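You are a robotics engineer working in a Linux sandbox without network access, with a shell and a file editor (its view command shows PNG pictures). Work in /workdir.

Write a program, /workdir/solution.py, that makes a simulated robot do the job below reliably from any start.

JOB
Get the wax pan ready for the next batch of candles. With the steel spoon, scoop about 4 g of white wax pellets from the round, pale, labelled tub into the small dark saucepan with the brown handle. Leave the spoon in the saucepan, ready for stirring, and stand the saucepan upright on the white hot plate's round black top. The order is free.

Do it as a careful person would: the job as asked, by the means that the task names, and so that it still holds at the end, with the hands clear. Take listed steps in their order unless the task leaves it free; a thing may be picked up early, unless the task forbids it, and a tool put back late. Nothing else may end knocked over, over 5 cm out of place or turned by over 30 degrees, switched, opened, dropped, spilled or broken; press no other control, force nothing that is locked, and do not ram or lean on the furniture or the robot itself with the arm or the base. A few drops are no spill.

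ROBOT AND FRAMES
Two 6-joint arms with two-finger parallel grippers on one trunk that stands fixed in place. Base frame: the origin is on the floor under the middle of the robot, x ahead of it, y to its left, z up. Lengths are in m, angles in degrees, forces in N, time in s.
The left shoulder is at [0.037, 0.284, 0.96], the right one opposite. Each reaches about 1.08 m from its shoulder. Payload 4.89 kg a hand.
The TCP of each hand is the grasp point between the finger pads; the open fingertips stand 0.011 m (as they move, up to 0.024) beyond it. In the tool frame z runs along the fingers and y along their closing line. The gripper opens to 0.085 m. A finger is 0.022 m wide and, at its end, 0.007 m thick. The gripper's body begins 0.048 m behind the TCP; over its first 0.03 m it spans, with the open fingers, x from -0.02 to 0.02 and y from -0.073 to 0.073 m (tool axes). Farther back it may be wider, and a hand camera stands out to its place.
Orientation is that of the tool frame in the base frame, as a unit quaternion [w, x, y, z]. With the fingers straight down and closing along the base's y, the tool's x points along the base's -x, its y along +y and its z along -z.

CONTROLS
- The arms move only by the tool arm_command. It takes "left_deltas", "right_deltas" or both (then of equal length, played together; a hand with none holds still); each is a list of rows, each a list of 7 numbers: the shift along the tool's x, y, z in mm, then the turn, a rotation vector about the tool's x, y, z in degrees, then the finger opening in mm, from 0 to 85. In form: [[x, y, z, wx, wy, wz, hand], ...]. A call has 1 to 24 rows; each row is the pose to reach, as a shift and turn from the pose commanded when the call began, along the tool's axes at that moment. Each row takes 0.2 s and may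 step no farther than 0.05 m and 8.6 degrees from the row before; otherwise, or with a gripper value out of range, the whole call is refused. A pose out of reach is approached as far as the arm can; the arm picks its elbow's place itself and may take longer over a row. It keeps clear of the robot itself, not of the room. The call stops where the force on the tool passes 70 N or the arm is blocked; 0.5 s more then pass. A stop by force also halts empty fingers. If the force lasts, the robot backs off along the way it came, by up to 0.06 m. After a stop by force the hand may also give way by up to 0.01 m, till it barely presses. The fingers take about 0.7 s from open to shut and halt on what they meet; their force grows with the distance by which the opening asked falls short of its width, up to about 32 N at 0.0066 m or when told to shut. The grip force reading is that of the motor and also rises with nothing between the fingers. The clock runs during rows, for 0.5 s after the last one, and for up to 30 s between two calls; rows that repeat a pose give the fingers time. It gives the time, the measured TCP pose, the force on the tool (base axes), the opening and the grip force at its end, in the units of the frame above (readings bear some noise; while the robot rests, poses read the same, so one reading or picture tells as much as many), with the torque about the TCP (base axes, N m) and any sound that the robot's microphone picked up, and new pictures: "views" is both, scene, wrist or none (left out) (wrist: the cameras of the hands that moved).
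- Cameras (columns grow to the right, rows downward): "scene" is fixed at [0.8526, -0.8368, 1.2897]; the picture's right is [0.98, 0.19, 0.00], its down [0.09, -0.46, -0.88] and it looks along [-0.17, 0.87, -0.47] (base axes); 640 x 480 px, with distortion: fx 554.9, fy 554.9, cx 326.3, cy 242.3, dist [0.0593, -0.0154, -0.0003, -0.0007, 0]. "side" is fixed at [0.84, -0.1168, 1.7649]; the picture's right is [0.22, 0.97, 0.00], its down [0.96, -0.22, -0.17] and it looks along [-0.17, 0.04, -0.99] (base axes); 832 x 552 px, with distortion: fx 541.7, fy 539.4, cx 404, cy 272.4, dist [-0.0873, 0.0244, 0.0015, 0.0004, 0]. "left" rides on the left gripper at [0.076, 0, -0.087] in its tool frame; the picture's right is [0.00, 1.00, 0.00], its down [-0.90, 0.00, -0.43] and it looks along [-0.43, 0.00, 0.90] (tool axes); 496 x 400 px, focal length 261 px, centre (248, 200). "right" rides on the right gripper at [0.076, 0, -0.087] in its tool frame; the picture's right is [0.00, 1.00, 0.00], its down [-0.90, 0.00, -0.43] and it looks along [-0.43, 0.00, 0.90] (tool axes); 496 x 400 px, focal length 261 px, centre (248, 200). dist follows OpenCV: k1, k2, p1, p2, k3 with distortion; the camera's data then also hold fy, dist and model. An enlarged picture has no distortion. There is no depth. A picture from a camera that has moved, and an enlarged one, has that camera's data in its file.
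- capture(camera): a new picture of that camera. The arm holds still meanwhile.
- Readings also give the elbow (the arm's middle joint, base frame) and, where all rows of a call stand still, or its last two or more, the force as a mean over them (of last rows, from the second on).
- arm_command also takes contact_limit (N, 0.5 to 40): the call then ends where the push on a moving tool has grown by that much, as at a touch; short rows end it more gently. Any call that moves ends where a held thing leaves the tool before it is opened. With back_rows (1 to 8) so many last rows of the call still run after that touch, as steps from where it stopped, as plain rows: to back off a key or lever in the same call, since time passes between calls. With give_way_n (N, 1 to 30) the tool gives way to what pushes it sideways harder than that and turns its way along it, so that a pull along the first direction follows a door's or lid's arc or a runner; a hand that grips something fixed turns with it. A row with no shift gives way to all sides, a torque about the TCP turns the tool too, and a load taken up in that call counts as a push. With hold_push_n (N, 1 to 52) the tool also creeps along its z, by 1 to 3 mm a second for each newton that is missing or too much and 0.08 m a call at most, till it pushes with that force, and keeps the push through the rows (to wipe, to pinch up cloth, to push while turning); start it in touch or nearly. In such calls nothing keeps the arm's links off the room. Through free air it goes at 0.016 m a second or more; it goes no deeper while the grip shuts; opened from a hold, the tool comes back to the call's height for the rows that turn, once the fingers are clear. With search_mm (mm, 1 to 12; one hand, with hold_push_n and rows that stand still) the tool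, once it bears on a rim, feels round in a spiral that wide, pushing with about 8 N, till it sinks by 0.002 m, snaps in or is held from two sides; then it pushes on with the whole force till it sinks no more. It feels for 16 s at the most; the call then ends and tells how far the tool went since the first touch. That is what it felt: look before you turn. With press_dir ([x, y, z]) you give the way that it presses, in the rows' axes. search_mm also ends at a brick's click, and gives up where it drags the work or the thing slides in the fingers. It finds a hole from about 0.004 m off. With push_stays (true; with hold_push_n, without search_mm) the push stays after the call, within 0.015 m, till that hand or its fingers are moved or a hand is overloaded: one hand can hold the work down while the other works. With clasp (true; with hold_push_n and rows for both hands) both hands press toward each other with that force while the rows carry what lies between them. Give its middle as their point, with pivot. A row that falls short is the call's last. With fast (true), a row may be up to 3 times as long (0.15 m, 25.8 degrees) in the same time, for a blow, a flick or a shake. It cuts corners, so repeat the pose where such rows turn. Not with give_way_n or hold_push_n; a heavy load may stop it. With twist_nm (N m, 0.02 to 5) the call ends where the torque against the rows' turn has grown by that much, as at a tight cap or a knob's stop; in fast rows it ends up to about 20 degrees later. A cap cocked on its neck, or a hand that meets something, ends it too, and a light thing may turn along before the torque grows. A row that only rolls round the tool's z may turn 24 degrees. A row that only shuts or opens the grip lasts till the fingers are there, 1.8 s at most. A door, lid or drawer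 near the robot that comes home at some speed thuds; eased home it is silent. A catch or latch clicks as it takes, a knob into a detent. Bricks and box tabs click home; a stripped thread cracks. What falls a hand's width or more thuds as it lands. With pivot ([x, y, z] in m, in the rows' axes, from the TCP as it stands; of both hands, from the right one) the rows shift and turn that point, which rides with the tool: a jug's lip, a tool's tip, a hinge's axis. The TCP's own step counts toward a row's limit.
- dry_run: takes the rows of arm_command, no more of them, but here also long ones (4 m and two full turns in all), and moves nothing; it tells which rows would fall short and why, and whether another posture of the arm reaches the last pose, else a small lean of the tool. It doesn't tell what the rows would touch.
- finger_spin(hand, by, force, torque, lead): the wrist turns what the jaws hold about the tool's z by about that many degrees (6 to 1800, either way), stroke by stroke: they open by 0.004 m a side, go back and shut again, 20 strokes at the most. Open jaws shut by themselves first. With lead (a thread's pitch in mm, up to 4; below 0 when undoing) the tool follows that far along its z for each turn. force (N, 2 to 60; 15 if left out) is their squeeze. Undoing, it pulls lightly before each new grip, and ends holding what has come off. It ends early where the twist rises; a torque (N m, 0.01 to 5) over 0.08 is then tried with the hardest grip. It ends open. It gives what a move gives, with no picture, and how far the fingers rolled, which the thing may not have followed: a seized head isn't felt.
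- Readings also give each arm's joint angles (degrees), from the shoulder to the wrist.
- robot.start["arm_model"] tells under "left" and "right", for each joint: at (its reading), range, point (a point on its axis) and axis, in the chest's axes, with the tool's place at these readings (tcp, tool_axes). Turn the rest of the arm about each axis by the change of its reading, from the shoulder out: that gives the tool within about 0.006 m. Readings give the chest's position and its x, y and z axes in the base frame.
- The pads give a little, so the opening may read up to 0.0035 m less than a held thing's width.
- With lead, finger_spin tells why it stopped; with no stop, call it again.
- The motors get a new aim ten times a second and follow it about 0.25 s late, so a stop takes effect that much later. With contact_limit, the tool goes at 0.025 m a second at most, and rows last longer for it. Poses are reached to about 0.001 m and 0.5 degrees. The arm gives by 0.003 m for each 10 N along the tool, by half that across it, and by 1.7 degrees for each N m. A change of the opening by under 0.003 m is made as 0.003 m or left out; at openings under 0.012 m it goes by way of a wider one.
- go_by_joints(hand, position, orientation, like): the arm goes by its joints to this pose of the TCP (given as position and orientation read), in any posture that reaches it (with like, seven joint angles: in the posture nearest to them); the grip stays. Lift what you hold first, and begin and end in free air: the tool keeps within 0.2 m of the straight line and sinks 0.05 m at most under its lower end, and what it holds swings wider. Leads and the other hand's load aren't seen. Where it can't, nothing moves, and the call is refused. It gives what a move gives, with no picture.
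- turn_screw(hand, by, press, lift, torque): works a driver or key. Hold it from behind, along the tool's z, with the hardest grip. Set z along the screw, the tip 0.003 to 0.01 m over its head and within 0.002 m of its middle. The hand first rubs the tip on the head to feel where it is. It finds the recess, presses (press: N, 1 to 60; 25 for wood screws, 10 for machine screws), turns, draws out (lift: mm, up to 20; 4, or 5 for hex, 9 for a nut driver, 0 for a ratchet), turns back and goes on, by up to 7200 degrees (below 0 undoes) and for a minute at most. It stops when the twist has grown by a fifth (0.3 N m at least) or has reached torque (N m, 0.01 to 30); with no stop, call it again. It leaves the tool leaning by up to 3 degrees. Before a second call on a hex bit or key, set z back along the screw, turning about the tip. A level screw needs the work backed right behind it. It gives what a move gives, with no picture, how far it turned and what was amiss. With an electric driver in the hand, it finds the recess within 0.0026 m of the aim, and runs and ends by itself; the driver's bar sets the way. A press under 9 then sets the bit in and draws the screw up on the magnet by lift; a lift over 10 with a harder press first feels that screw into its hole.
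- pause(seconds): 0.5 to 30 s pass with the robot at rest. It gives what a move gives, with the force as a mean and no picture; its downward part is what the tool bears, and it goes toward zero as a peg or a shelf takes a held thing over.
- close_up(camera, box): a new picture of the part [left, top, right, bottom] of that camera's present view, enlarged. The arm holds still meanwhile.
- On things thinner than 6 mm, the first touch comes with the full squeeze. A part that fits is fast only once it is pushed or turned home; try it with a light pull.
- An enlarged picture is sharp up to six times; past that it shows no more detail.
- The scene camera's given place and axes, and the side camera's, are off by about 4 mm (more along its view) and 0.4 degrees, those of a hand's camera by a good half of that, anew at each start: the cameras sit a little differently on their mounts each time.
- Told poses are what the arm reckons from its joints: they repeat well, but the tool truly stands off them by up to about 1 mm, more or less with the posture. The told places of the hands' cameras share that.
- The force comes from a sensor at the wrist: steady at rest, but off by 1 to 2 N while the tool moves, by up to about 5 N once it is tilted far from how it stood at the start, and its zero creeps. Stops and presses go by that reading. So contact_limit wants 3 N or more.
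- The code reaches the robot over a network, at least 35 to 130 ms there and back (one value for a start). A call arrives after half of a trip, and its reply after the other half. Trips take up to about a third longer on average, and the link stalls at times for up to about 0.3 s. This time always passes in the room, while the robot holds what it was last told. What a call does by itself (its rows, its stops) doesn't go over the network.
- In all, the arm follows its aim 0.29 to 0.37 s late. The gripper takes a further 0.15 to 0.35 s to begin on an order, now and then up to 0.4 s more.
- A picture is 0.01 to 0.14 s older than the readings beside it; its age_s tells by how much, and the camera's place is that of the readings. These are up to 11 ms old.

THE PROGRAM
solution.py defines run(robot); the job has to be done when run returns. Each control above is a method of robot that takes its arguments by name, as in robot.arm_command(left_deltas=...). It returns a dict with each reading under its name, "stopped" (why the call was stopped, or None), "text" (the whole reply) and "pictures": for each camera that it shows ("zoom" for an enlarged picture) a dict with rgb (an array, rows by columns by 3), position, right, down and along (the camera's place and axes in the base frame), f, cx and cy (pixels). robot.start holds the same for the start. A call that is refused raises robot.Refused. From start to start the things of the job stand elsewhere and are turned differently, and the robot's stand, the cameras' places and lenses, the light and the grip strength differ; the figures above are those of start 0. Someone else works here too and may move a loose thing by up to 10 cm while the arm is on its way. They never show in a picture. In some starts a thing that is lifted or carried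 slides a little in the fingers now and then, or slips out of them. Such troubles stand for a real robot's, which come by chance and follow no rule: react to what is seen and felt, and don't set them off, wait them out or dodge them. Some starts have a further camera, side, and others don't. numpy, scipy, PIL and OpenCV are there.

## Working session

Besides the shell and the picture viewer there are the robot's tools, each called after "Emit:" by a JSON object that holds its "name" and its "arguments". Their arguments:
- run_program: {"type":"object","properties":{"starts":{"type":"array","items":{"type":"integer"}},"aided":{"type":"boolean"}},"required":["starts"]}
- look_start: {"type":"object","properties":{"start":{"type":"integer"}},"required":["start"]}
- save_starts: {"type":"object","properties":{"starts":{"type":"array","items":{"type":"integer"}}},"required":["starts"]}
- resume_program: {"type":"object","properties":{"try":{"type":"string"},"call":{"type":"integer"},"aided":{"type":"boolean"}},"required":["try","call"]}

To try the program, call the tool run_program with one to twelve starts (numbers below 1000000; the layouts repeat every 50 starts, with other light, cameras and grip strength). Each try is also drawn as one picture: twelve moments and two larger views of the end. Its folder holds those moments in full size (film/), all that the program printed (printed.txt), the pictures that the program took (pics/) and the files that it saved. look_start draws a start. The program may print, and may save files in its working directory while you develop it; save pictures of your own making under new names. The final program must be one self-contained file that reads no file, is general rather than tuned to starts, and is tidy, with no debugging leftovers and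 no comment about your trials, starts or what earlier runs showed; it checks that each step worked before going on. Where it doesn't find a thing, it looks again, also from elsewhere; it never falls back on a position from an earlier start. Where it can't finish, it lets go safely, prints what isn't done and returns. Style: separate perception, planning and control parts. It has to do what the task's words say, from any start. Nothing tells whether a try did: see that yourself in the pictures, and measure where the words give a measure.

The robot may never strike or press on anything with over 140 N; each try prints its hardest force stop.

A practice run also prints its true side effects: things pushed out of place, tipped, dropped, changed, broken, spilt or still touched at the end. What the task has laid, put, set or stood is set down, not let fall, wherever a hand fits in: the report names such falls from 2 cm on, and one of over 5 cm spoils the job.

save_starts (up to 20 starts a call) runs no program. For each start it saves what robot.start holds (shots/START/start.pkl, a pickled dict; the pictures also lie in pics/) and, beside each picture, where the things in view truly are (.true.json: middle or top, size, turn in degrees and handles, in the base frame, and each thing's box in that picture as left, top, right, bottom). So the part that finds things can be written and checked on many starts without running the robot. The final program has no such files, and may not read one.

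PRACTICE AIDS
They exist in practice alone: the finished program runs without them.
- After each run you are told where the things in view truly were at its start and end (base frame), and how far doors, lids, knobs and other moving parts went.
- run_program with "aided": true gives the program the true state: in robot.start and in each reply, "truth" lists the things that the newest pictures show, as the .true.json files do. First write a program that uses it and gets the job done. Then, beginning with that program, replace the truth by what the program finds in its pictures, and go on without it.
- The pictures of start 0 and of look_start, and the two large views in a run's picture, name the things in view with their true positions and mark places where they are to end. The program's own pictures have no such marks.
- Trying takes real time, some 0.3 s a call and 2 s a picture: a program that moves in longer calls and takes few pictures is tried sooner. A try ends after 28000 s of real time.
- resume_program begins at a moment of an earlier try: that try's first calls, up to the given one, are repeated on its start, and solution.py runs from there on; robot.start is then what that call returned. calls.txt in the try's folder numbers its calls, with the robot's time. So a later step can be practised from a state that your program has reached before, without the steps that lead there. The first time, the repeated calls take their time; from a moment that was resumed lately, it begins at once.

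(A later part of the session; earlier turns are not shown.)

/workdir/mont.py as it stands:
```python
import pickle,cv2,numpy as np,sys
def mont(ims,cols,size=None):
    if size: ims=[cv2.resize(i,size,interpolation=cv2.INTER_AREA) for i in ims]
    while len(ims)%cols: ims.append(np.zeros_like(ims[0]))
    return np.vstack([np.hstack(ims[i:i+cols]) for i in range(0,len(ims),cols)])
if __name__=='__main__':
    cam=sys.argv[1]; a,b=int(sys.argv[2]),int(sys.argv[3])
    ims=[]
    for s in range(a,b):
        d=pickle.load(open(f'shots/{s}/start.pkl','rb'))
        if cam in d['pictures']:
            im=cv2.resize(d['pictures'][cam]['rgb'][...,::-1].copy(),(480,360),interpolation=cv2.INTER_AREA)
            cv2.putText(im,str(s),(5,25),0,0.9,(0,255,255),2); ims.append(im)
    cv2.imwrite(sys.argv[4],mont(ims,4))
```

View /workdir/tmp/m1.png

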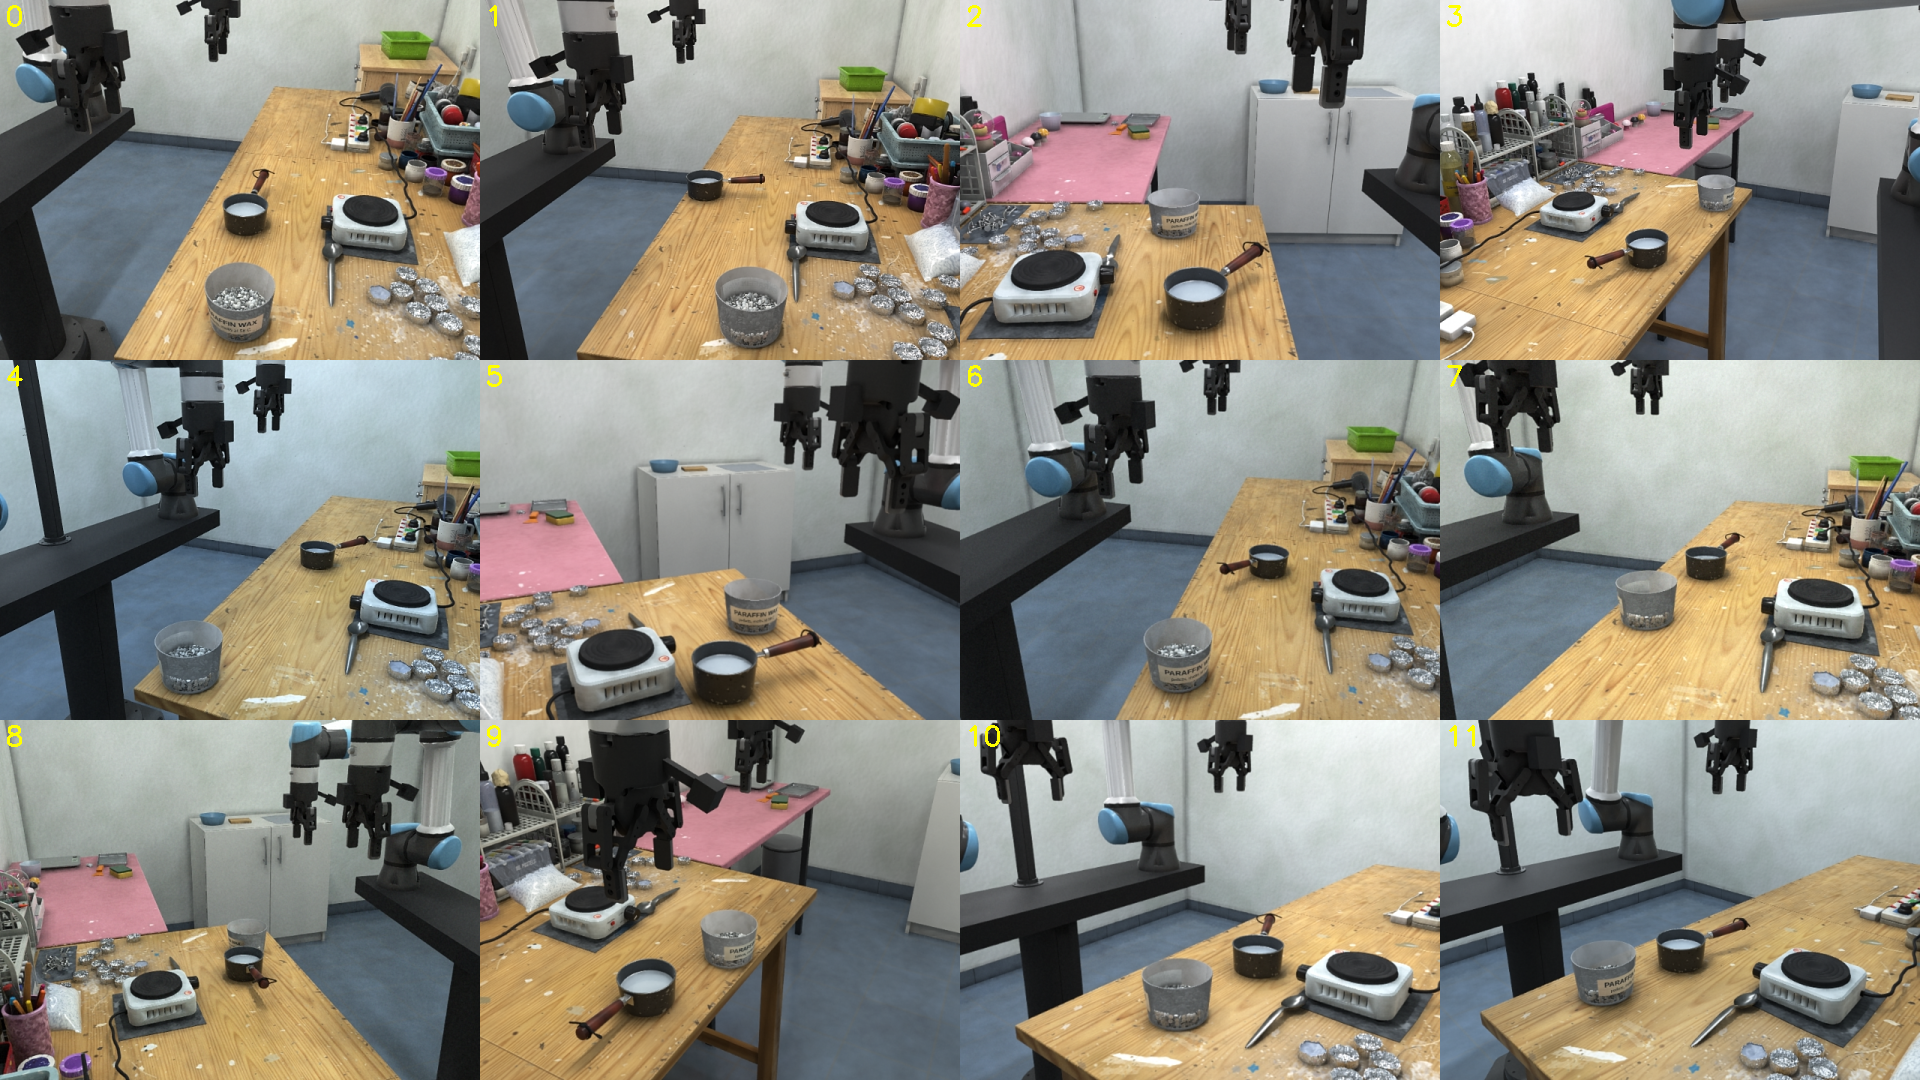

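```bash
cd /workdir; cat > truth.py <<'E'
import pickle,json,glob,os
def load(s):
    d=pickle.load(open(f'/workdir/shots/{s}/start.pkl','rb'))
    th={}
    for f in sorted(glob.glob(f'/workdir/shots/{s}/pics/*.true.json')):
        for t in json.load(open(f))['things']: th[t['name']]=t
    return d,th
E
python3 - <<'E'
from truth import *
import numpy as np
for s in range(40):
    d,th=load(s)
    sp=th.get('steel spoon');tb=th.get('wax pellet tub');p=th.get('wax pan');h=th.get('hot plate ring')
    pc=np.array(p['centre'][:2])-0.0575*np.array([np.cos(np.radians(p['yaw'])),np.sin(np.radians(p['yaw']))])
    print(s,len(d['pictures']),'sp',sp['centre'][:2],sp['yaw'],'tub',tb['centre'][:2],'pan',pc.round(3),p['yaw'],'hp',h['top'],h['yaw'],'ch',d['chest position'][2])
E
```

```text
0 4 sp [0.9, -0.194] -91.0 tub [0.752, -0.339] pan [ 0.707 -0.063] 83.0 hp [0.973, -0.039, 0.826] -91.0 ch 0.9601
1 4 sp [0.835, -0.109] -89.0 tub [0.767, -0.27] pan [0.578 0.22 ] 3.0 hp [0.905, 0.047, 0.826] -90.0 ch 0.9599
2 4 sp [0.829, -0.201] -96.0 tub [0.702, -0.305] pan [0.684 0.008] -140.0 hp [0.916, -0.054, 0.826] -97.0 ch 0.96
3 4 sp [0.866, -0.174] -93.0 tub [0.612, -0.255] pan [0.675 0.095] 66.0 hp [0.946, -0.023, 0.826] -94.0 ch 0.9602
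4 4 sp [0.837, -0.093] -86.0 tub [0.608, -0.304] pan [0.647 0.28 ] 47.0 hp [0.897, 0.067, 0.826] -86.0 ch 0.96
5 4 sp [0.899, -0.067] -84.0 tub [0.682, -0.035] pan [0.8   0.158] -177.0 hp [0.955, 0.095, 0.826] -85.0 ch 0.9602
6 4 sp [0.866, -0.012] -84.0 tub [0.633, -0.177] pan [0.706 0.259] -121.0 hp [0.919, 0.151, 0.826] -84.0 ch 0.96
7 4 sp [0.916, -0.086] -88.0 tub [0.683, -0.024] pan [0.719 0.238] 76.0 hp [0.983, 0.072, 0.826] -89.0 ch 0.9598
8 4 sp [0.92, -0.018] -85.0 tub [0.714, -0.093] pan [0.753 0.035] 94.0 hp [0.977, 0.143, 0.826] -86.0 ch 0.9599
9 4 sp [0.865, -0.242] -94.0 tub [0.617, -0.095] pan [0.688 0.093] 88.0 hp [0.947, -0.092, 0.826] -95.0 ch 0.9597
10 4 sp [0.888, -0.157] -90.0 tub [0.754, -0.236] pan [ 0.758 -0.01 ] 113.0 hp [0.958, -0.001, 0.826] -90.0 ch 0.96
11 4 sp [0.864, -0.159] -92.0 tub [0.649, -0.227] pan [ 0.68  -0.057] 69.0 hp [0.942, -0.006, 0.826] -93.0 ch 0.96
12 4 sp [0.901, -0.23] -95.0 tub [0.689, -0.28] pan [0.769 0.174] -144.0 hp [0.987, -0.082, 0.826] -96.0 ch 0.96
13 4 sp [0.827, -0.215] -95.0 tub [0.592, -0.25] pan [0.684 0.131] 60.0 hp [0.912, -0.066, 0.826] -96.0 ch 0.96
14 4 sp [0.899, -0.218] -96.0 tub [0.705, -0.02] pan [0.752 0.189] 75.0 hp [0.985, -0.07, 0.826] -96.0 ch 0.9603
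15 4 sp [0.853, -0.231] -94.0 tub [0.735, -0.28] pan [0.634 0.027] 53.0 hp [0.935, -0.081, 0.826] -94.0 ch 0.9599
16 4 sp [0.895, -0.207] -94.0 tub [0.669, -0.281] pan [0.651 0.059] -37.0 hp [0.978, -0.058, 0.826] -95.0 ch 0.96
17 4 sp [0.873, -0.002] -84.0 tub [0.759, -0.115] pan [0.595 0.097] 89.0 hp [0.928, 0.159, 0.826] -85.0 ch 0.96
18 4 sp [0.847, -0.272] -96.0 tub [0.601, -0.256] pan [0.721 0.179] -115.0 hp [0.935, -0.126, 0.826] -97.0 ch 0.96
19 4 sp [0.888, -0.232] -95.0 tub [0.734, -0.397] pan [0.692 0.187] -70.0 hp [0.974, -0.084, 0.826] -96.0 ch 0.9601
20 4 sp [0.929, -0.057] -84.0 tub [0.792, -0.2] pan [0.797 0.214] 144.0 hp [0.983, 0.105, 0.826] -85.0 ch 0.9599
21 4 sp [0.879, -0.157] -91.0 tub [0.712, -0.356] pan [ 0.672 -0.118] 82.0 hp [0.952, -0.003, 0.826] -91.0 ch 0.96
22 4 sp [0.893, -0.086] -86.0 tub [0.697, -0.155] pan [0.655 0.264] 101.0 hp [0.953, 0.074, 0.826] -86.0 ch 0.9602
23 4 sp [0.849, -0.132] -89.0 tub [0.628, 0.04] pan [0.624 0.244] 18.0 hp [0.919, 0.024, 0.826] -90.0 ch 0.9601
24 4 sp [0.907, 0.005] -84.0 tub [0.723, -0.114] pan [0.789 0.169] -80.0 hp [0.96, 0.167, 0.826] -84.0 ch 0.9601
25 4 sp [0.865, 0.016] -83.0 tub [0.693, -0.157] pan [0.707 0.378] 140.0 hp [0.916, 0.179, 0.826] -83.0 ch 0.9599
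26 4 sp [0.919, -0.156] -89.0 tub [0.708, -0.233] pan [0.662 0.089] -72.0 hp [0.987, 0.001, 0.826] -89.0 ch 0.9599
27 4 sp [0.912, -0.061] -85.0 tub [0.712, -0.247] pan [0.671 0.314] 79.0 hp [0.97, 0.099, 0.826] -86.0 ch 0.96
28 4 sp [0.89, -0.124] -92.0 tub [0.782, -0.179] pan [0.697 0.046] 47.0 hp [0.966, 0.029, 0.826] -92.0 ch 0.96
29 4 sp [0.926, -0.028] -85.0 tub [0.776, -0.056] pan [0.675 0.289] -51.0 hp [0.984, 0.133, 0.826] -86.0 ch 0.9602
30 4 sp [0.9, -0.066] -85.0 tub [0.786, -0.131] pan [0.651 0.133] -94.0 hp [0.959, 0.094, 0.826] -86.0 ch 0.9602
31 4 sp [0.92, -0.134] -89.0 tub [0.803, -0.06] pan [0.709 0.228] 7.0 hp [0.988, 0.023, 0.826] -89.0 ch 0.96
32 4 sp [0.876, -0.072] -88.0 tub [0.662, -0.211] pan [0.716 0.257] 32.0 hp [0.943, 0.085, 0.826] -89.0 ch 0.9599
33 4 sp [0.891, -0.192] -93.0 tub [0.796, -0.355] pan [0.707 0.063] -116.0 hp [0.971, -0.041, 0.826] -94.0 ch 0.96
34 4 sp [0.883, -0.034] -85.0 tub [0.768, -0.073] pan [0.708 0.395] 94.0 hp [0.939, 0.127, 0.826] -85.0 ch 0.9601
35 4 sp [0.925, -0.092] -89.0 tub [0.73, -0.257] pan [0.711 0.027] -40.0 hp [0.994, 0.065, 0.826] -90.0 ch 0.96
36 4 sp [0.86, -0.229] -94.0 tub [0.611, -0.303] pan [0.705 0.094] -64.0 hp [0.942, -0.079, 0.826] -95.0 ch 0.96
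37 4 sp [0.836, -0.15] -91.0 tub [0.645, -0.306] pan [0.595 0.017] -46.0 hp [0.91, 0.004, 0.826] -92.0 ch 0.9599
38 4 sp [0.88, -0.051] -84.0 tub [0.685, -0.136] pan [0.656 0.19 ] 30.0 hp [0.933, 0.111, 0.826] -84.0 ch 0.9601
39 4 sp [0.903, -0.162] -95.0 tub [0.648, -0.311] pan [0.73  0.269] -36.0 hp [0.987, -0.014, 0.826] -95.0 ch 0.9601
```

```bash
cd /workdir; cat > lib0.py <<'E'
import numpy as np, cv2, pickle
from scipy.spatial.transform import Rotation as Rot, Slerp

def quat_to_mat(q):
    return Rot.from_quat([q[1], q[2], q[3], q[0]]).as_matrix()
def mat_to_quat(m):
    x,y,z,w = Rot.from_matrix(m).as_quat(); return [w,x,y,z]
def rot(axis, deg):
    axis=np.asarray(axis,float)
    return Rot.from_rotvec(np.radians(deg)*axis/np.linalg.norm(axis)).as_matrix()
DOWN=np.diag([-1.,1.,-1.])
def down(yaw=0): return rot([0,0,1],yaw)@DOWN
class Arm:
    def __init__(s,robot,side):
        s.r=robot; s.side=side; s.last=robot.start; s.read(robot.start); s.open=min(85,robot.start[side+'_opening']*1000)
        s.cp,s.cR=s.p.copy(),s.R.copy()
    def read(s,rep):
        s.last=rep
        s.p=np.array(rep[s.side+'_position']); s.R=quat_to_mat(rep[s.side+'_orientation'])
        s.f=np.array(rep[s.side+'_contact_force']); s.m=np.array(rep[s.side+'_moment'])
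        s.gap=rep[s.side+'_opening']; s.ff=rep[s.side+'_finger_force']
    def rows(s,poses,**kw):
        rep=None
        for i in range(0,len(poses),24):
            ch=poses[i:i+24]
            rows=[[*map(float,s.cR.T@(p-s.cp)*1000),*map(float,np.degrees(Rot.from_matrix(s.cR.T@R).as_rotvec())),float(o)] for p,R,o in ch]
            rep=s.r.arm_command(**{s.side+'_deltas':rows},**kw)
            s.read(rep); s.open=ch[-1][2]
            if rep['stopped']:
                print('stopped:',rep['stopped']); s.cp,s.cR=s.p.copy(),s.R.copy(); return rep
            s.cp,s.cR=ch[-1][0].copy(),ch[-1][1].copy()
        return rep
    def path(s,way,step=0.04,turn=8):
        out=[];p0,R0=s.cp,s.cR
        for p,R,o in way:
            p=np.asarray(p,float)
            rv=Rot.from_matrix(R0.T@R).as_rotvec()
            n=max(1,int(np.ceil(max(np.linalg.norm(p-p0)/step,np.degrees(np.linalg.norm(rv))/turn))))
            for k in range(1,n+1):
                out.append((p0+(p-p0)*k/n,R0@Rot.from_rotvec(rv*k/n).as_matrix(),o))
            p0,R0=p,R
        return out
    def go(s,p,R=None,o=None,step=0.04,turn=8,**kw):
        return s.rows(s.path([(p,s.cR if R is None else R,s.open if o is None else o)],step,turn),**kw)
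    def show(s,tag=''):
        print(tag,'p',s.p.round(4),'err',((s.p-s.cp)*1000).round(1),round(np.degrees(Rot.from_matrix(s.cR.T@s.R).magnitude()),2),'f',s.f,'m',s.m,'gap',s.gap,'ff',s.ff,'j',s.last[s.side+'_joint angles'],'t',s.last['clock'])
def things(rep):
    return {t['name']:t for t in rep.get('truth',[])} if isinstance(rep.get('truth'),list) else rep.get('truth')
E
cat > p1.py <<'E'
def run(robot):
    print(robot.start['truth'])
    T=things(robot.start)
    R=Arm(robot,'right'); L=Arm(robot,'left')
    sp=np.array(T['steel spoon']['centre']); tub=np.array(T['wax pellet tub']['centre']); pan=np.array(T['wax pan']['centre'])
    def zoom(cam,P,half):
        pic=robot.start['pictures'][cam]
        d=P-pic['position']; u=pic['cx']+pic['f']*(d@pic['right'])/(d@pic['along']); v=pic['cy']+pic['f']*(d@pic['down'])/(d@pic['along'])
        rep=robot.close_up(camera=cam,box=[int(u-half),int(v-half*.75),int(u+half),int(v+half*.75)])
        print(rep['text']); print({k:(v if k!='rgb' else v.shape) for k,v in rep['pictures']['zoom'].items()})
    zoom('scene',sp,65); zoom('scene',tub,80); zoom('scene',pan,70); zoom('side',sp,60); zoom('side',tub,45); zoom('side',pan,70)
    R.go([sp[0]-0.03,sp[1],0.90],down(0),views='wrist'); R.show()
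    print(R.last['text'])
    R.go([tub[0],tub[1],0.93],down(0),views='wrist'); R.show()
    R.go([pan[0],pan[1],0.93],down(0),views='wrist'); R.show()
    # low side view of spoon
    R.go([sp[0]-0.06,sp[1],0.93],down(0)); 
    R.go([sp[0]-0.05,sp[1]-0.02,0.81],rot([0,1,0],-25)@down(0),views='wrist'); R.show()
    R.go([sp[0]-0.06,sp[1],0.93],down(0)); 
    print(robot.pause(seconds=2)['text'])
E
cat lib0.py p1.py > solution.py
```

```text
(no output)
```

Emit:
{"name": "run_program", "arguments": {"starts": [0], "aided": true}}

```text
start 0: the program ran to its end; ended at 15 s after 13 calls; force stops 0; side effects: none; picture: runs/003_start0/film.png
truly, at the start (base frame, m): steel spoon middle [0.9, -0.194, 0.769], turned -91.0 degrees; wax pellet tub middle [0.752, -0.339, 0.798], turned -12.0 degrees; wax pan middle [0.714, -0.006, 0.793], turned 83.0 degrees; hot plate ring top [0.973, -0.039, 0.826], turned -91.0 degrees
truly, at the end (base frame, m): steel spoon middle [0.9, -0.194, 0.769], turned -91.0 degrees; wax pellet tub middle [0.752, -0.339, 0.798], turned -12.0 degrees; wax pan middle [0.714, -0.006, 0.793], turned 83.0 degrees; hot plate ring top [0.973, -0.039, 0.826], turned -91.0 degrees; hot plate knob middle [0.885, -0.066, 0.792], turned to 0.0 degrees (shut 0.0, open 240.0); wax-filled foil mould middle [0.982, -0.241, 0.767], turned 92.0 degrees; hot plate middle [0.968, -0.038, 0.794], turned -89.0 degrees; foil mould middle [1.02, -0.223, 0.767], turned 127.0 degrees; foil mould middle [1.036, -0.177, 0.767], turned 144.0 degrees; square felt mat middle [0.977, -0.036, 0.761], its own corners [[0.886, 0.059, 0.761], [0.884, -0.128, 0.761], [1.066, -0.131, 0.761], [1.069, 0.056, 0.761]], 100% lying open; foil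 mould middle [1.041, -0.27, 0.767], turned -71.0 degrees; foil mould middle [1.068, -0.204, 0.767], turned -136.0 degrees; foil mould middle [1.074, -0.245, 0.767], turned -88.0 degrees; foil mould middle [1.085, -0.285, 0.767], turned 54.0 degrees; foil mould middle [0.979, -0.428, 0.767], turned 57.0 degrees; foil mould middle [1.056, -0.379, 0.767], turned -120.0 degrees
truly, parts that move: hot plate knob turns from 0 (shut) to 240 (open) degrees: 0 at the start, 0 to 0 on the way, 0 at the end
 and cy of its own
{'position': array([ 0.84  , -0.1168,  1.7649]), 'right': array([0.2223, 0.975 , 0.    ]), 'down': array([ 0.9605, -0.219 , -0.1716]), 'along': array([-0.1673,  0.0382, -0.9852]), 'f': 2816.3, 'cx': 185.8, 'cy': 217.1, 'age_s': 0.11, 'rgb': (550, 832, 3)}
 p [ 0.8695 -0.1943  0.9001] err [-0.5 -0.3  0.1] 0.26 f [-0.4 -0.1 -0.5] m [ 0.02 -0.06  0.  ] gap 0.0852 ff 0.1 j [6.4, 54.1, 0.0, 45.7, 99.7, 90.0, 6.4] t 3.1
clock: 3.1
left_position: [0.5864, 0.1937, 1.0839]
left_orientation: [0.0, 0.0, 1.0, 0.0]
left_contact_force: [-0.2, -0.1, 1.0]
left_moment: [0.01, -0.04, -0.01]
left_opening: 0.0852
left_finger_force: 0.0
left_joint angles: [9.8, 9.3, 0.0, 88.5, 97.8, 90.0, 9.8]
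left_elbow: [0.126, 0.401, 1.379]
right_position: [0.8695, -0.1943, 0.9001]
right_orientation: [-0.002, -0.001, 1.0, 0.0]
right_contact_force: [-0.4, -0.1, -0.5]
right_moment: [0.02, -0.06, 0.0]
right_opening: 0.0852
right_finger_force: 0.1
right_joint angles: [6.4, 54.1, 0.0, 45.7, 99.7, 90.0, 6.4]
right_elbow: [0.401, -0.3749, 1.209]
right joints allow a turn about the tool's z of: [160.0, -180.0]
chest position: [-0.0001, -0.0, 0.9601]
chest axes: [[1.0, 0.0001, -0.0001], [-0.0001, 1.0, 0.0], [0.0001, 0.0, 1.0]]
 p [ 0.7517 -0.3394  0.9299] err [-0.3 -0.4 -0.1] 0.16 f [ 0.5  0.3 -0.5] m [-0.04  0.09  0.  ] gap 0.0852 ff 0.0 j [-4.5, 31.4, 0.0, 81.3, 112.8, 89.9, -4.5] t 4.8
 p [ 0.7135 -0.006   0.93  ] err [-0.5  0.   0. ] 0.11 f [ 0.2  0.  -0.3] m [0.03 0.02 0.01] gap 0.0852 ff 0.0 j [22.4, 42.0, 0.0, 63.4, 105.3, 90.1, 22.4] t 7.3
 p [ 0.8494 -0.2139  0.8105] err [-0.6  0.1  0.5] 0.24 f [ 0.7  1.5 -0.2] m [-0.22  0.07 -0.07] gap 0.0852 ff 0.0 j [6.0, 48.2, 0.0, 82.3, 155.2, 92.6, 5.3] t 10.7
clock: 14.8
left_position: [0.5865, 0.1934, 1.0839]
left_orientation: [0.0, 0.0, 1.0, 0.0]
left_contact_force: [-0.2, 0.2, 0.5]
left_mean force: [-0.11, 0.21, 0.72]
left_moment: [-0.03, -0.03, -0.02]
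left_opening: 0.0852
left_finger_force: 0.1
left_joint angles: [9.8, 9.3, 0.0, 88.5, 97.8, 90.0, 9.8]
left_elbow: [0.1269, 0.4009, 1.379]
right_position: [0.8397, -0.194, 0.9299]
right_orientation: [-0.001, 0.0, 1.0, 0.001]
right_contact_force: [0.1, 0.0, -0.3]
right_mean force: [0.13, 0.25, -0.43]
right_moment: [0.01, 0.01, -0.01]
right_opening: 0.0852
right_finger_force: 0.1
right_joint angles: [6.7, 48.0, 0.0, 52.7, 100.6, 89.9, 6.6]
right_elbow: [0.3729, -0.3761, 1.2449]
chest position: [-0.0002, -0.0001, 0.9601]
chest axes: [[1.0, 0.0, 0.0], [0.0, 1.0, 0.0], [0.0, 0.0, 1.0]]
```

```bash
cd /workdir; ls -R runs/003_start0; head -c 2500 runs/003_start0/printed.txt; cat runs/003_start0/calls.txt | cut -c1-200; cat > m.py <<'E'
import sys,cv2,numpy as np
from mont import mont
# usage: m.py out cols w h files...
out,cols,w,h=sys.argv[1],int(sys.argv[2]),int(sys.argv[3]),int(sys.argv[4])
ims=[]
for f in sys.argv[5:]:
    im=cv2.imread(f); s=min(w/im.shape[1],h/im.shape[0]); im=cv2.resize(im,None,fx=s,fy=s,interpolation=cv2.INTER_AREA if s<1 else cv2.INTER_CUBIC)
    c=np.zeros((h,w,3),np.uint8); c[:im.shape[0],:im.shape[1]]=im[:h,:w]
    p=f.split('/'); cv2.putText(c,(p[1][:14]+' ' if len(p)>2 else '')+p[-1][:-4],(3,14),0,0.45,(0,255,255),1); ims.append(c)
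cv2.imwrite(out,mont(ims,cols))
E
python3 m.py tmp/m.png 3 640 480 runs/003_start0/pics/*zoom*.png
```

```text
runs/003_start0:
calls.txt
film
film.png
pics
printed.txt
solution.py

runs/003_start0/film:
00_0s.png
01_0s.png
02_7s.png
03_7s.png
04_7s.png
05_7s.png
06_15s.png
07_15s.png
08_15s.png
09_15s.png
10_15s.png
11_15s.png

runs/003_start0/pics:
000_left.json
000_left.png
000_right.json
000_right.png
000_scene.json
000_scene.png
000_side.json
000_side.png
001_zoom.json
001_zoom.png
002_zoom.json
002_zoom.png
003_zoom.json
003_zoom.png
004_zoom.json
004_zoom.png
005_zoom.json
005_zoom.png
006_zoom.json
006_zoom.png
007_right.json
007_right.png
008_right.json
008_right.png
009_right.json
009_right.png
012_right.json
012_right.png
[{'name': 'steel spoon', 'centre': [0.9, -0.194, 0.769], 'size': [0.172, 0.041, 0.017], 'yaw': -91.0, 'tilt': 14, 'foot_top_z': [0.755, 0.783]}, {'name': 'wax pellet tub', 'centre': [0.752, -0.339, 0.798], 'size': [0.112, 0.109, 0.075], 'yaw': -12.0, 'tilt': 0, 'foot_top_z': [0.76, 0.835]}, {'name': 'wax pan', 'centre': [0.714, -0.006, 0.793], 'size': [0.213, 0.098, 0.066], 'yaw': 83.0, 'tilt': 0, 'foot_top_z': [0.76, 0.826], 'handles': [[0.72, 0.05, 0.811]]}, {'name': 'hot plate ring', 'top': [0.973, -0.039, 0.826], 'size': [0.11, 0.11], 'yaw': -91.0}]
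4.92 times; it has an f, cx and cy of its own
{'position': array([ 0.8526, -0.8368,  1.2897]), 'right': array([0.9821, 0.1882, 0.    ]), 'down': array([ 0.0883, -0.461 , -0.883 ]), 'along': array([-0.1662,  0.8672, -0.4693]), 'f': 2731.4, 'cx': -251.2, 'cy': -331.4, 'age_s': 0.088, 'rgb': (480, 640, 3)}
4.01 times; it has an f, cx and cy of its own
{'position': array([ 0.8526, -0.8368,  1.2897]), 'right': array([0.9821, 0.1882, 0.    ]), 'down': array([ 0.0883, -0.461 , -0.883 ]), 'along': array([-0.1662,  0.8672, -0.4693]), 'f': 2227.3, 'cx': 336.9, 'cy': -396.7, 'age_s': 0.071, 'rgb': (480, 640, 3)}
4.58 times; it has an f, cx and cy of its own
{'position': array([ 0.8526, -0.8368,  1.2897]), 'right': array([0.9821, 0.1882, 0.    ]), 'down': array([ 0.0883, -0.461 , -0.883 ]), 'along': array([-0.1662,  0.8672, -0.4693]), 'f': 2539.5, 'cx': 270.9, 'cy': 129.3, 'age_s': 0.064, 'rgb': (480, 640, 3)}
5.97 times; it has an f, cx and cy of its own
{'position': array([ 0.84  , -0.1168,  1.7649]), 'right': array([0.2223, 0.975 , 0.    ]), 'down': array([ 0.9605, -0.219 , -0.1716]), 'along': array([-0.1673,  0.0382, -0.9852]), 'f': 3232.6, 'cx': 627.4, 'cy': -549.9, 'age_s': 0.124, 'rgb': (550, 832, 3)}
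8.04 times; it has an f, cx and cy of its own
{'position': array([ 0.84  , -0.1168,  1.7649]), 'right': array([0.2223, 0.975 , 0.    ]), 'down': array([ 0.9605, -0.219 , -0.1716]), 'along': array([-0.1673,  0.0382, -0.9852]), 'f': 4357.5, 'cx': 1503.9, 'cy': -320.5, 'age_s': 0.117, 'rgb': (550, 832, 3)}
5.20 times; it has an f, cx and cy of its own
{'position': array([ 0.84  , -0.1168,  1.7649]), 'right': array([0.2223, 0.975 , 0.    ]), 'down': array([ 0.9605, -0.219 , -0.1716]), 'along': array([-0.1673,  0.0382, -0.9852]), 'f': 2816.3, 'cx': 185.8, 'cy': 217.1, 'age_s': 0.11, 'rgb': (550, 832, 3)}
 p [ 0.8695 -0.1943  0.9001] err [-0.5 -0.3  0.1] 0.26 f [-0.4 -0.1 -0.5] m [ 0.02 -0.06  0.  ] gap 0.0852 ff 0.1 j [1 0.1 s close_up
2 0.1 s close_up
3 0.2 s close_up
4 0.2 s close_up
5 0.3 s close_up
6 0.3 s close_up
7 3.1 s arm_command
8 4.8 s arm_command
9 7.3 s arm_command
10 9.2 s arm_command
11 10.7 s arm_command
12 12.3 s arm_command
13 14.8 s pause
```

View /workdir/tmp/m.png

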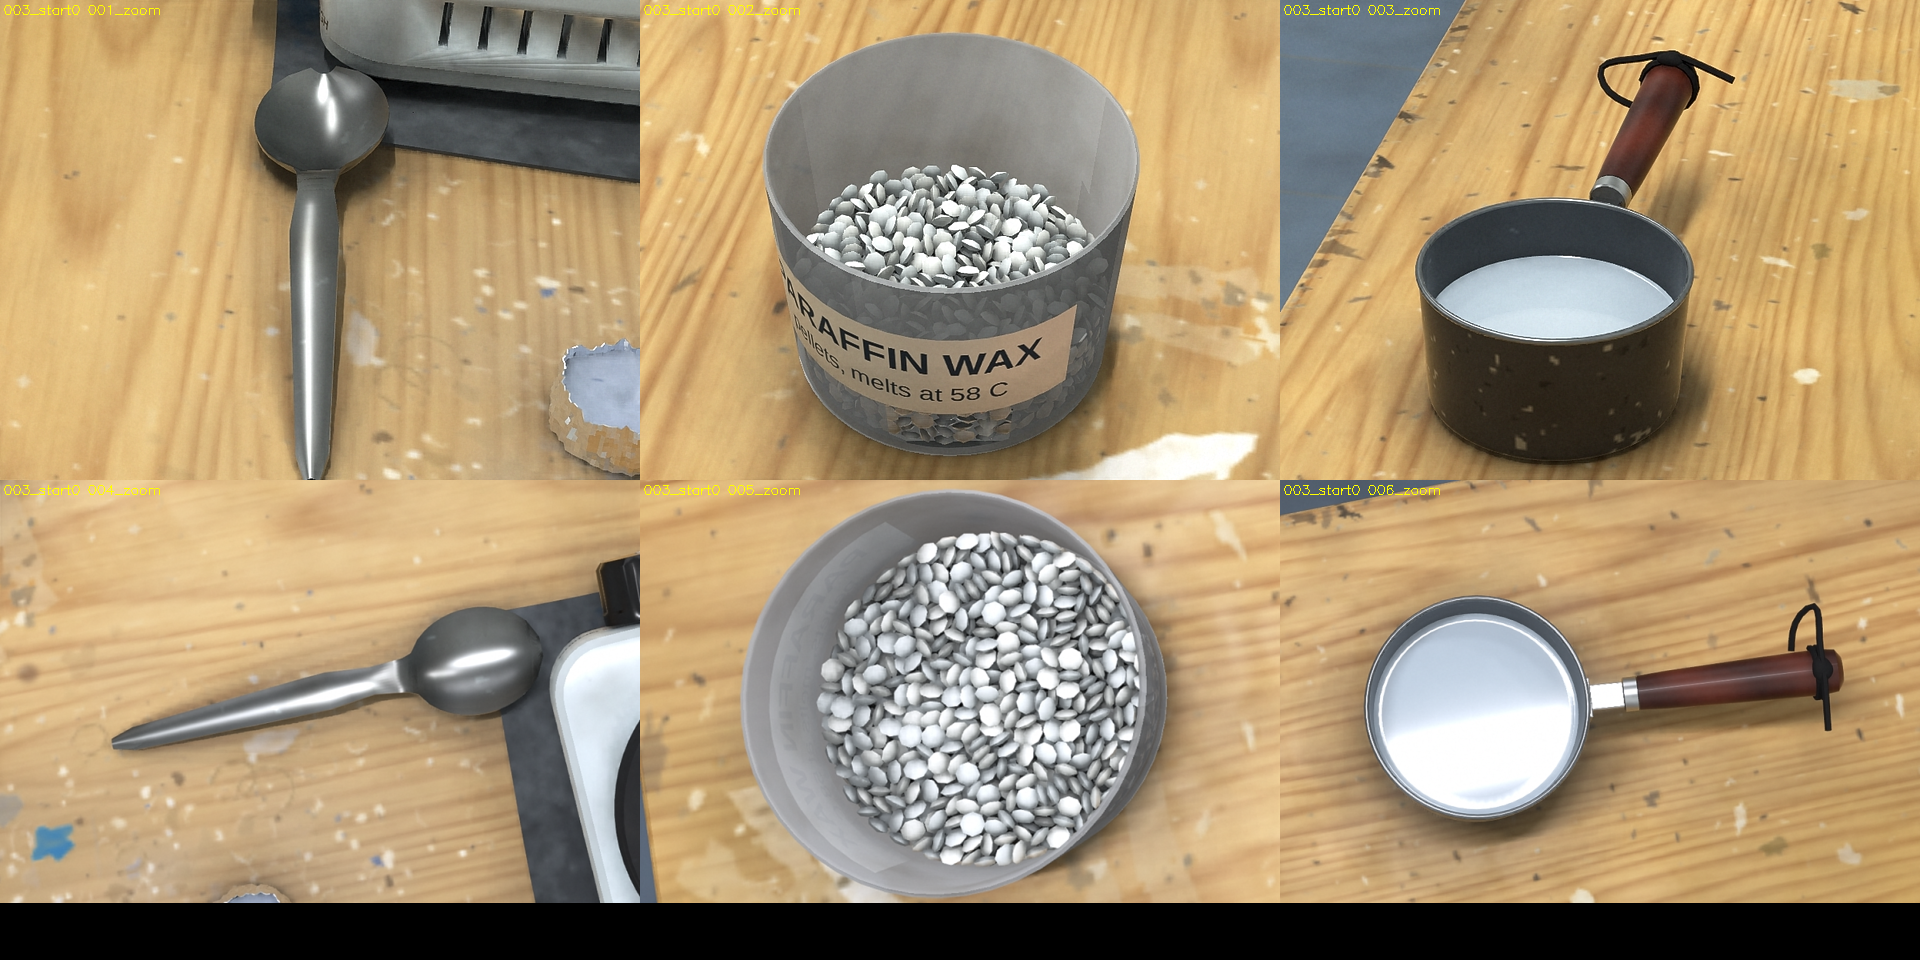

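```bash
cd /workdir; python3 m.py tmp/m.png 2 800 645 runs/003_start0/pics/0{07,08,09,12}_right.png; cat runs/003_start0/pics/012_right.json
```

```text
{"position": [0.7435, -0.2139, 0.8578], "right": [-0.0021, 1.0, -0.0024], "down": [0.6394, 0.0032, 0.769], "along": [0.769, 0.0001, -0.6394], "f": 260.7, "cx": 248.0, "cy": 200.0, "age_s": 0.039}
```

View /workdir/tmp/m.png

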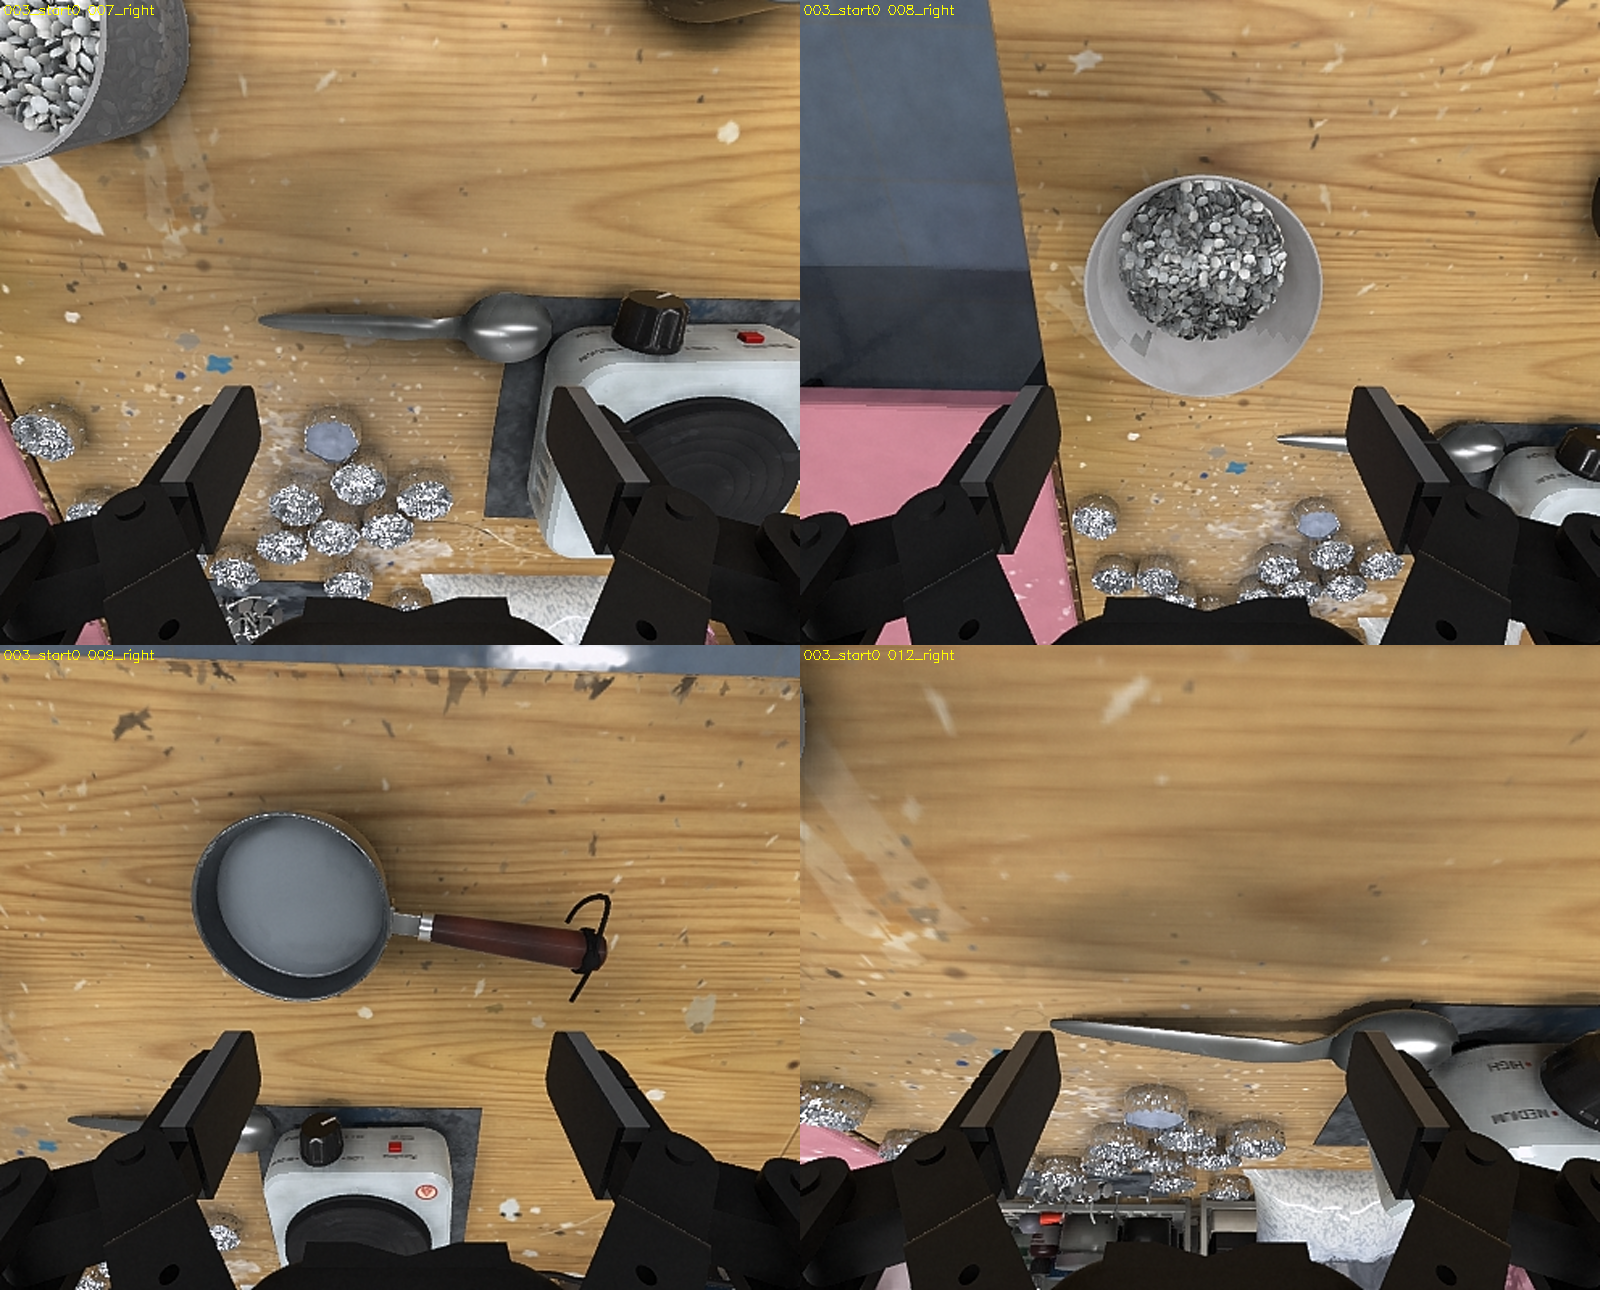

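```bash
cd /workdir; cat > kin.py <<'E'

class Kin:
    """Forward and inverse kinematics from robot.start['arm_model'] (six live joints)."""
    def __init__(s,start,side):
        m=start['arm_model'][side]
        s.live=[i for i,a in enumerate(m['axis']) if np.linalg.norm(a)>0.5]
        C=np.array(start['chest axes'],float).T; o=np.array(start['chest position'],float)
        s.q0=np.radians([m['at'][i] for i in s.live])
        s.lim=np.radians([m['range'][i] for i in s.live])
        s.pt=np.array([o+C@m['point'][i] for i in s.live])
        s.ax=np.array([C@m['axis'][i] for i in s.live]); s.ax/=np.linalg.norm(s.ax,axis=1)[:,None]
        s.tcp=o+C@m['tcp']; s.R=Rot.from_matrix(C@np.array(m['tool_axes']).T).as_matrix()
        s.K=[np.array([[0,-a[2],a[1]],[a[2],0,-a[0]],[-a[1],a[0],0]]) for a in s.ax]
        s.K2=[k@k for k in s.K]
    def fk(s,q):
        R=np.eye(3);t=np.zeros(3);pts=np.empty((6,3));axs=np.empty((6,3))
        for i,d in enumerate(q-s.q0):
            pts[i]=R@s.pt[i]+t; axs[i]=R@s.ax[i]
            R=R@(np.eye(3)+np.sin(d)*s.K[i]+(1-np.cos(d))*s.K2[i]); t=pts[i]-R@s.pt[i]
        return R@s.tcp+t,R@s.R,pts,axs
    def ik(s,p,R,q):
        q=np.array(q,float)
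        for _ in range(40):
            p1,R1,pts,axs=s.fk(q)
            e=np.r_[p-p1,0.3*Rot.from_matrix(R@R1.T).as_rotvec()]
            if np.linalg.norm(e)<2e-4: return q
            J=np.vstack([np.cross(axs,p1-pts).T,0.3*axs.T])
            dq=J.T@np.linalg.solve(J@J.T+1e-5*np.eye(6),e)
            q=q+dq*min(1,0.3/np.abs(dq).max())
        return None
    def follow(s,poses,q):
        out=[]
        for p,R,*_ in poses:
            q=s.ik(p,R,q)
            if q is None: return None
            out.append(q)
        return np.array(out)
    def joints(s,rep,side): return np.radians([rep[side+'_joint angles'][i] for i in s.live])
E
cat > p1.py <<'E'
def zoom(robot,cam,pic,P,half):
    d=P-pic['position']; u=pic['cx']+pic['f']*(d@pic['right'])/(d@pic['along']); v=pic['cy']+pic['f']*(d@pic['down'])/(d@pic['along'])
    return robot.close_up(camera=cam,box=[int(u-half),int(v-half*.8),int(u+half),int(v+half*.8)])
def run(robot):
    T=things(robot.start)
    R=Arm(robot,'right'); L=Arm(robot,'left')
    sp=np.array(T['steel spoon']['centre']); tub=np.array(T['wax pellet tub']['centre']); pan=np.array(T['wax pan']['centre'])
    R.go([0.55,-0.195,0.95],rot([0,1,0],-40)@down(0)); R.show()
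    r=R.go([0.56,-0.195,0.80],rot([0,1,0],-62)@down(0),views='wrist'); R.show()
    pic=r['pictures']['right']; print(pic['position'])
    zoom(robot,'right',pic,sp,62); zoom(robot,'right',pic,sp+[0,0.05,0],41)
    r=R.go([0.56,-0.01,0.835],views='wrist'); pic=r['pictures']['right']
    zoom(robot,'right',pic,pan,130)
    r=R.go([0.56,-0.339,0.82],views='wrist'); pic=r['pictures']['right']
    zoom(robot,'right',pic,tub,80)
    R.go([0.56,-0.339,0.97])
    R.go([0.75,-0.2,1.0],down(0))
    r=R.go([sp[0],sp[1],0.93],rot([0,1,0],0)@down(-90),views='wrist'); R.show(); pic=r['pictures']['right']
    r=R.go([sp[0],sp[1]-0.06,0.90],views='wrist'); R.show(); pic=r['pictures']['right']
    zoom(robot,'right',pic,sp,140)
    r=R.go([sp[0],sp[1]-0.02,0.90],rot([1,0,0],25)@down(-90),views='wrist'); R.show(); pic=r['pictures']['right']
E
cat lib0.py kin.py p1.py > solution.py
cat > t.py <<'E'
exec(open('lib0.py').read()); exec(open('kin.py').read())
from truth import load
d,th=load(0)
k=Kin(d,'right'); a=Arm(type('r',(),{'start':d}),'right')
q=k.joints(d,'right')
for way in ([([0.8495,-0.214,0.81],rot([0,1,0],-25)@down(0),0)],[([0.55,-0.195,0.95],rot([0,1,0],-40)@down(0),0),([0.56,-0.195,0.80],rot([0,1,0],-62)@down(0),0)]):
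    Q=k.follow(a.path(way),q); print(np.degrees(Q[-1]).round(1)); print(k.fk(Q[-1])[2].round(3))
for x,y in [(0.9,-0.22),(0.929,-0.08),(0.92,-0.04),(0.907,-0.02),(0.83,-0.25),(0.96,-0.04)]:
  for t in (0,20,35,45,55):
    Q=k.follow(a.path([([x,y,0.775],rot([1,0,0],t)@down(-90),0)]),q); print(x,y,t,None if Q is None else np.degrees(Q[-1]).round(1))
E
python3 t.py
```

```text
[  5.9  48.3  82.5 155.6  92.5   5.4]
[[ 0.06  -0.42   0.96 ]
 [ 0.046 -0.283  0.96 ]
 [ 0.375 -0.38   1.243]
 [ 0.67  -0.35   0.987]
 [ 0.657 -0.223  0.987]
 [ 0.79  -0.214  0.939]]
[ 16.6  53.1 134.2 248.3 104.6   8. ]
[[ 0.06  -0.42   0.96 ]
 [ 0.021 -0.288  0.96 ]
 [ 0.384 -0.316  1.215]
 [ 0.336 -0.331  0.826]
 [ 0.3   -0.209  0.826]
 [ 0.435 -0.195  0.867]]
0.9 -0.22 0 [  4.5  64.2  44.9 109.1  90.   94.5]
0.9 -0.22 20 [ -1.2  62.5  50.6 112.6  70.   88.8]
0.9 -0.22 35 [ -5.   63.3  52.8 112.5  55.1  83.9]
0.9 -0.22 45 [ -7.2  64.7  53.2 110.7  45.4  79.9]
0.9 -0.22 55 [ -9.1  66.7  52.7 106.7  36.   74.5]
0.929 -0.08 0 None
0.929 -0.08 20 [  8.   75.2  25.2 103.3  70.2  98.5]
0.929 -0.08 35 [  4.4  73.3  33.6 110.   55.1  95.4]
0.929 -0.08 45 [  2.3  73.7  36.7 112.7  45.   93.2]
0.929 -0.08 55 [  0.5  75.2  38.3 114.2  35.   90.9]
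0.92 -0.04 0 None
0.92 -0.04 20 [ 10.6  76.6  22.6 103.   70.4 101.3]
0.92 -0.04 35 [  7.   73.9  32.9 111.7  55.3  98.6]
0.92 -0.04 45 [  4.9  74.1  36.7 115.7  45.2  97. ]
0.92 -0.04 55 [  3.2  75.5  38.6 118.7  35.1  95.5]
0.907 -0.02 0 None
0.907 -0.02 20 [ 12.   74.9  26.3 105.5  70.5 102.8]
0.907 -0.02 35 [  8.4  72.5  36.1 114.5  55.4 100.3]
0.907 -0.02 45 [  6.3  72.8  39.8 118.9  45.3  98.9]
0.907 -0.02 55 [  4.5  74.3  41.8 122.6  35.2  97.9]
0.83 -0.25 0 [  2.7  53.   67.5 120.5  90.   92.7]
0.83 -0.25 20 [ -3.5  52.3  71.1 122.1  70.   86.3]
0.83 -0.25 35 [ -7.7  53.6  72.3 120.6  55.4  80.6]
0.83 -0.25 45 [-10.1  55.2  72.3 117.6  45.9  75.9]
0.83 -0.25 55 [-12.1  57.4  71.5 112.3  36.8  69.5]
0.96 -0.04 0 None
0.96 -0.04 20 None
0.96 -0.04 35 None
0.96 -0.04 45 [  4.7  87.6   8.3 100.6  45.2  96.7]
0.96 -0.04 55 [  3.   86.9  14.4 105.6  35.1  95.3]
```

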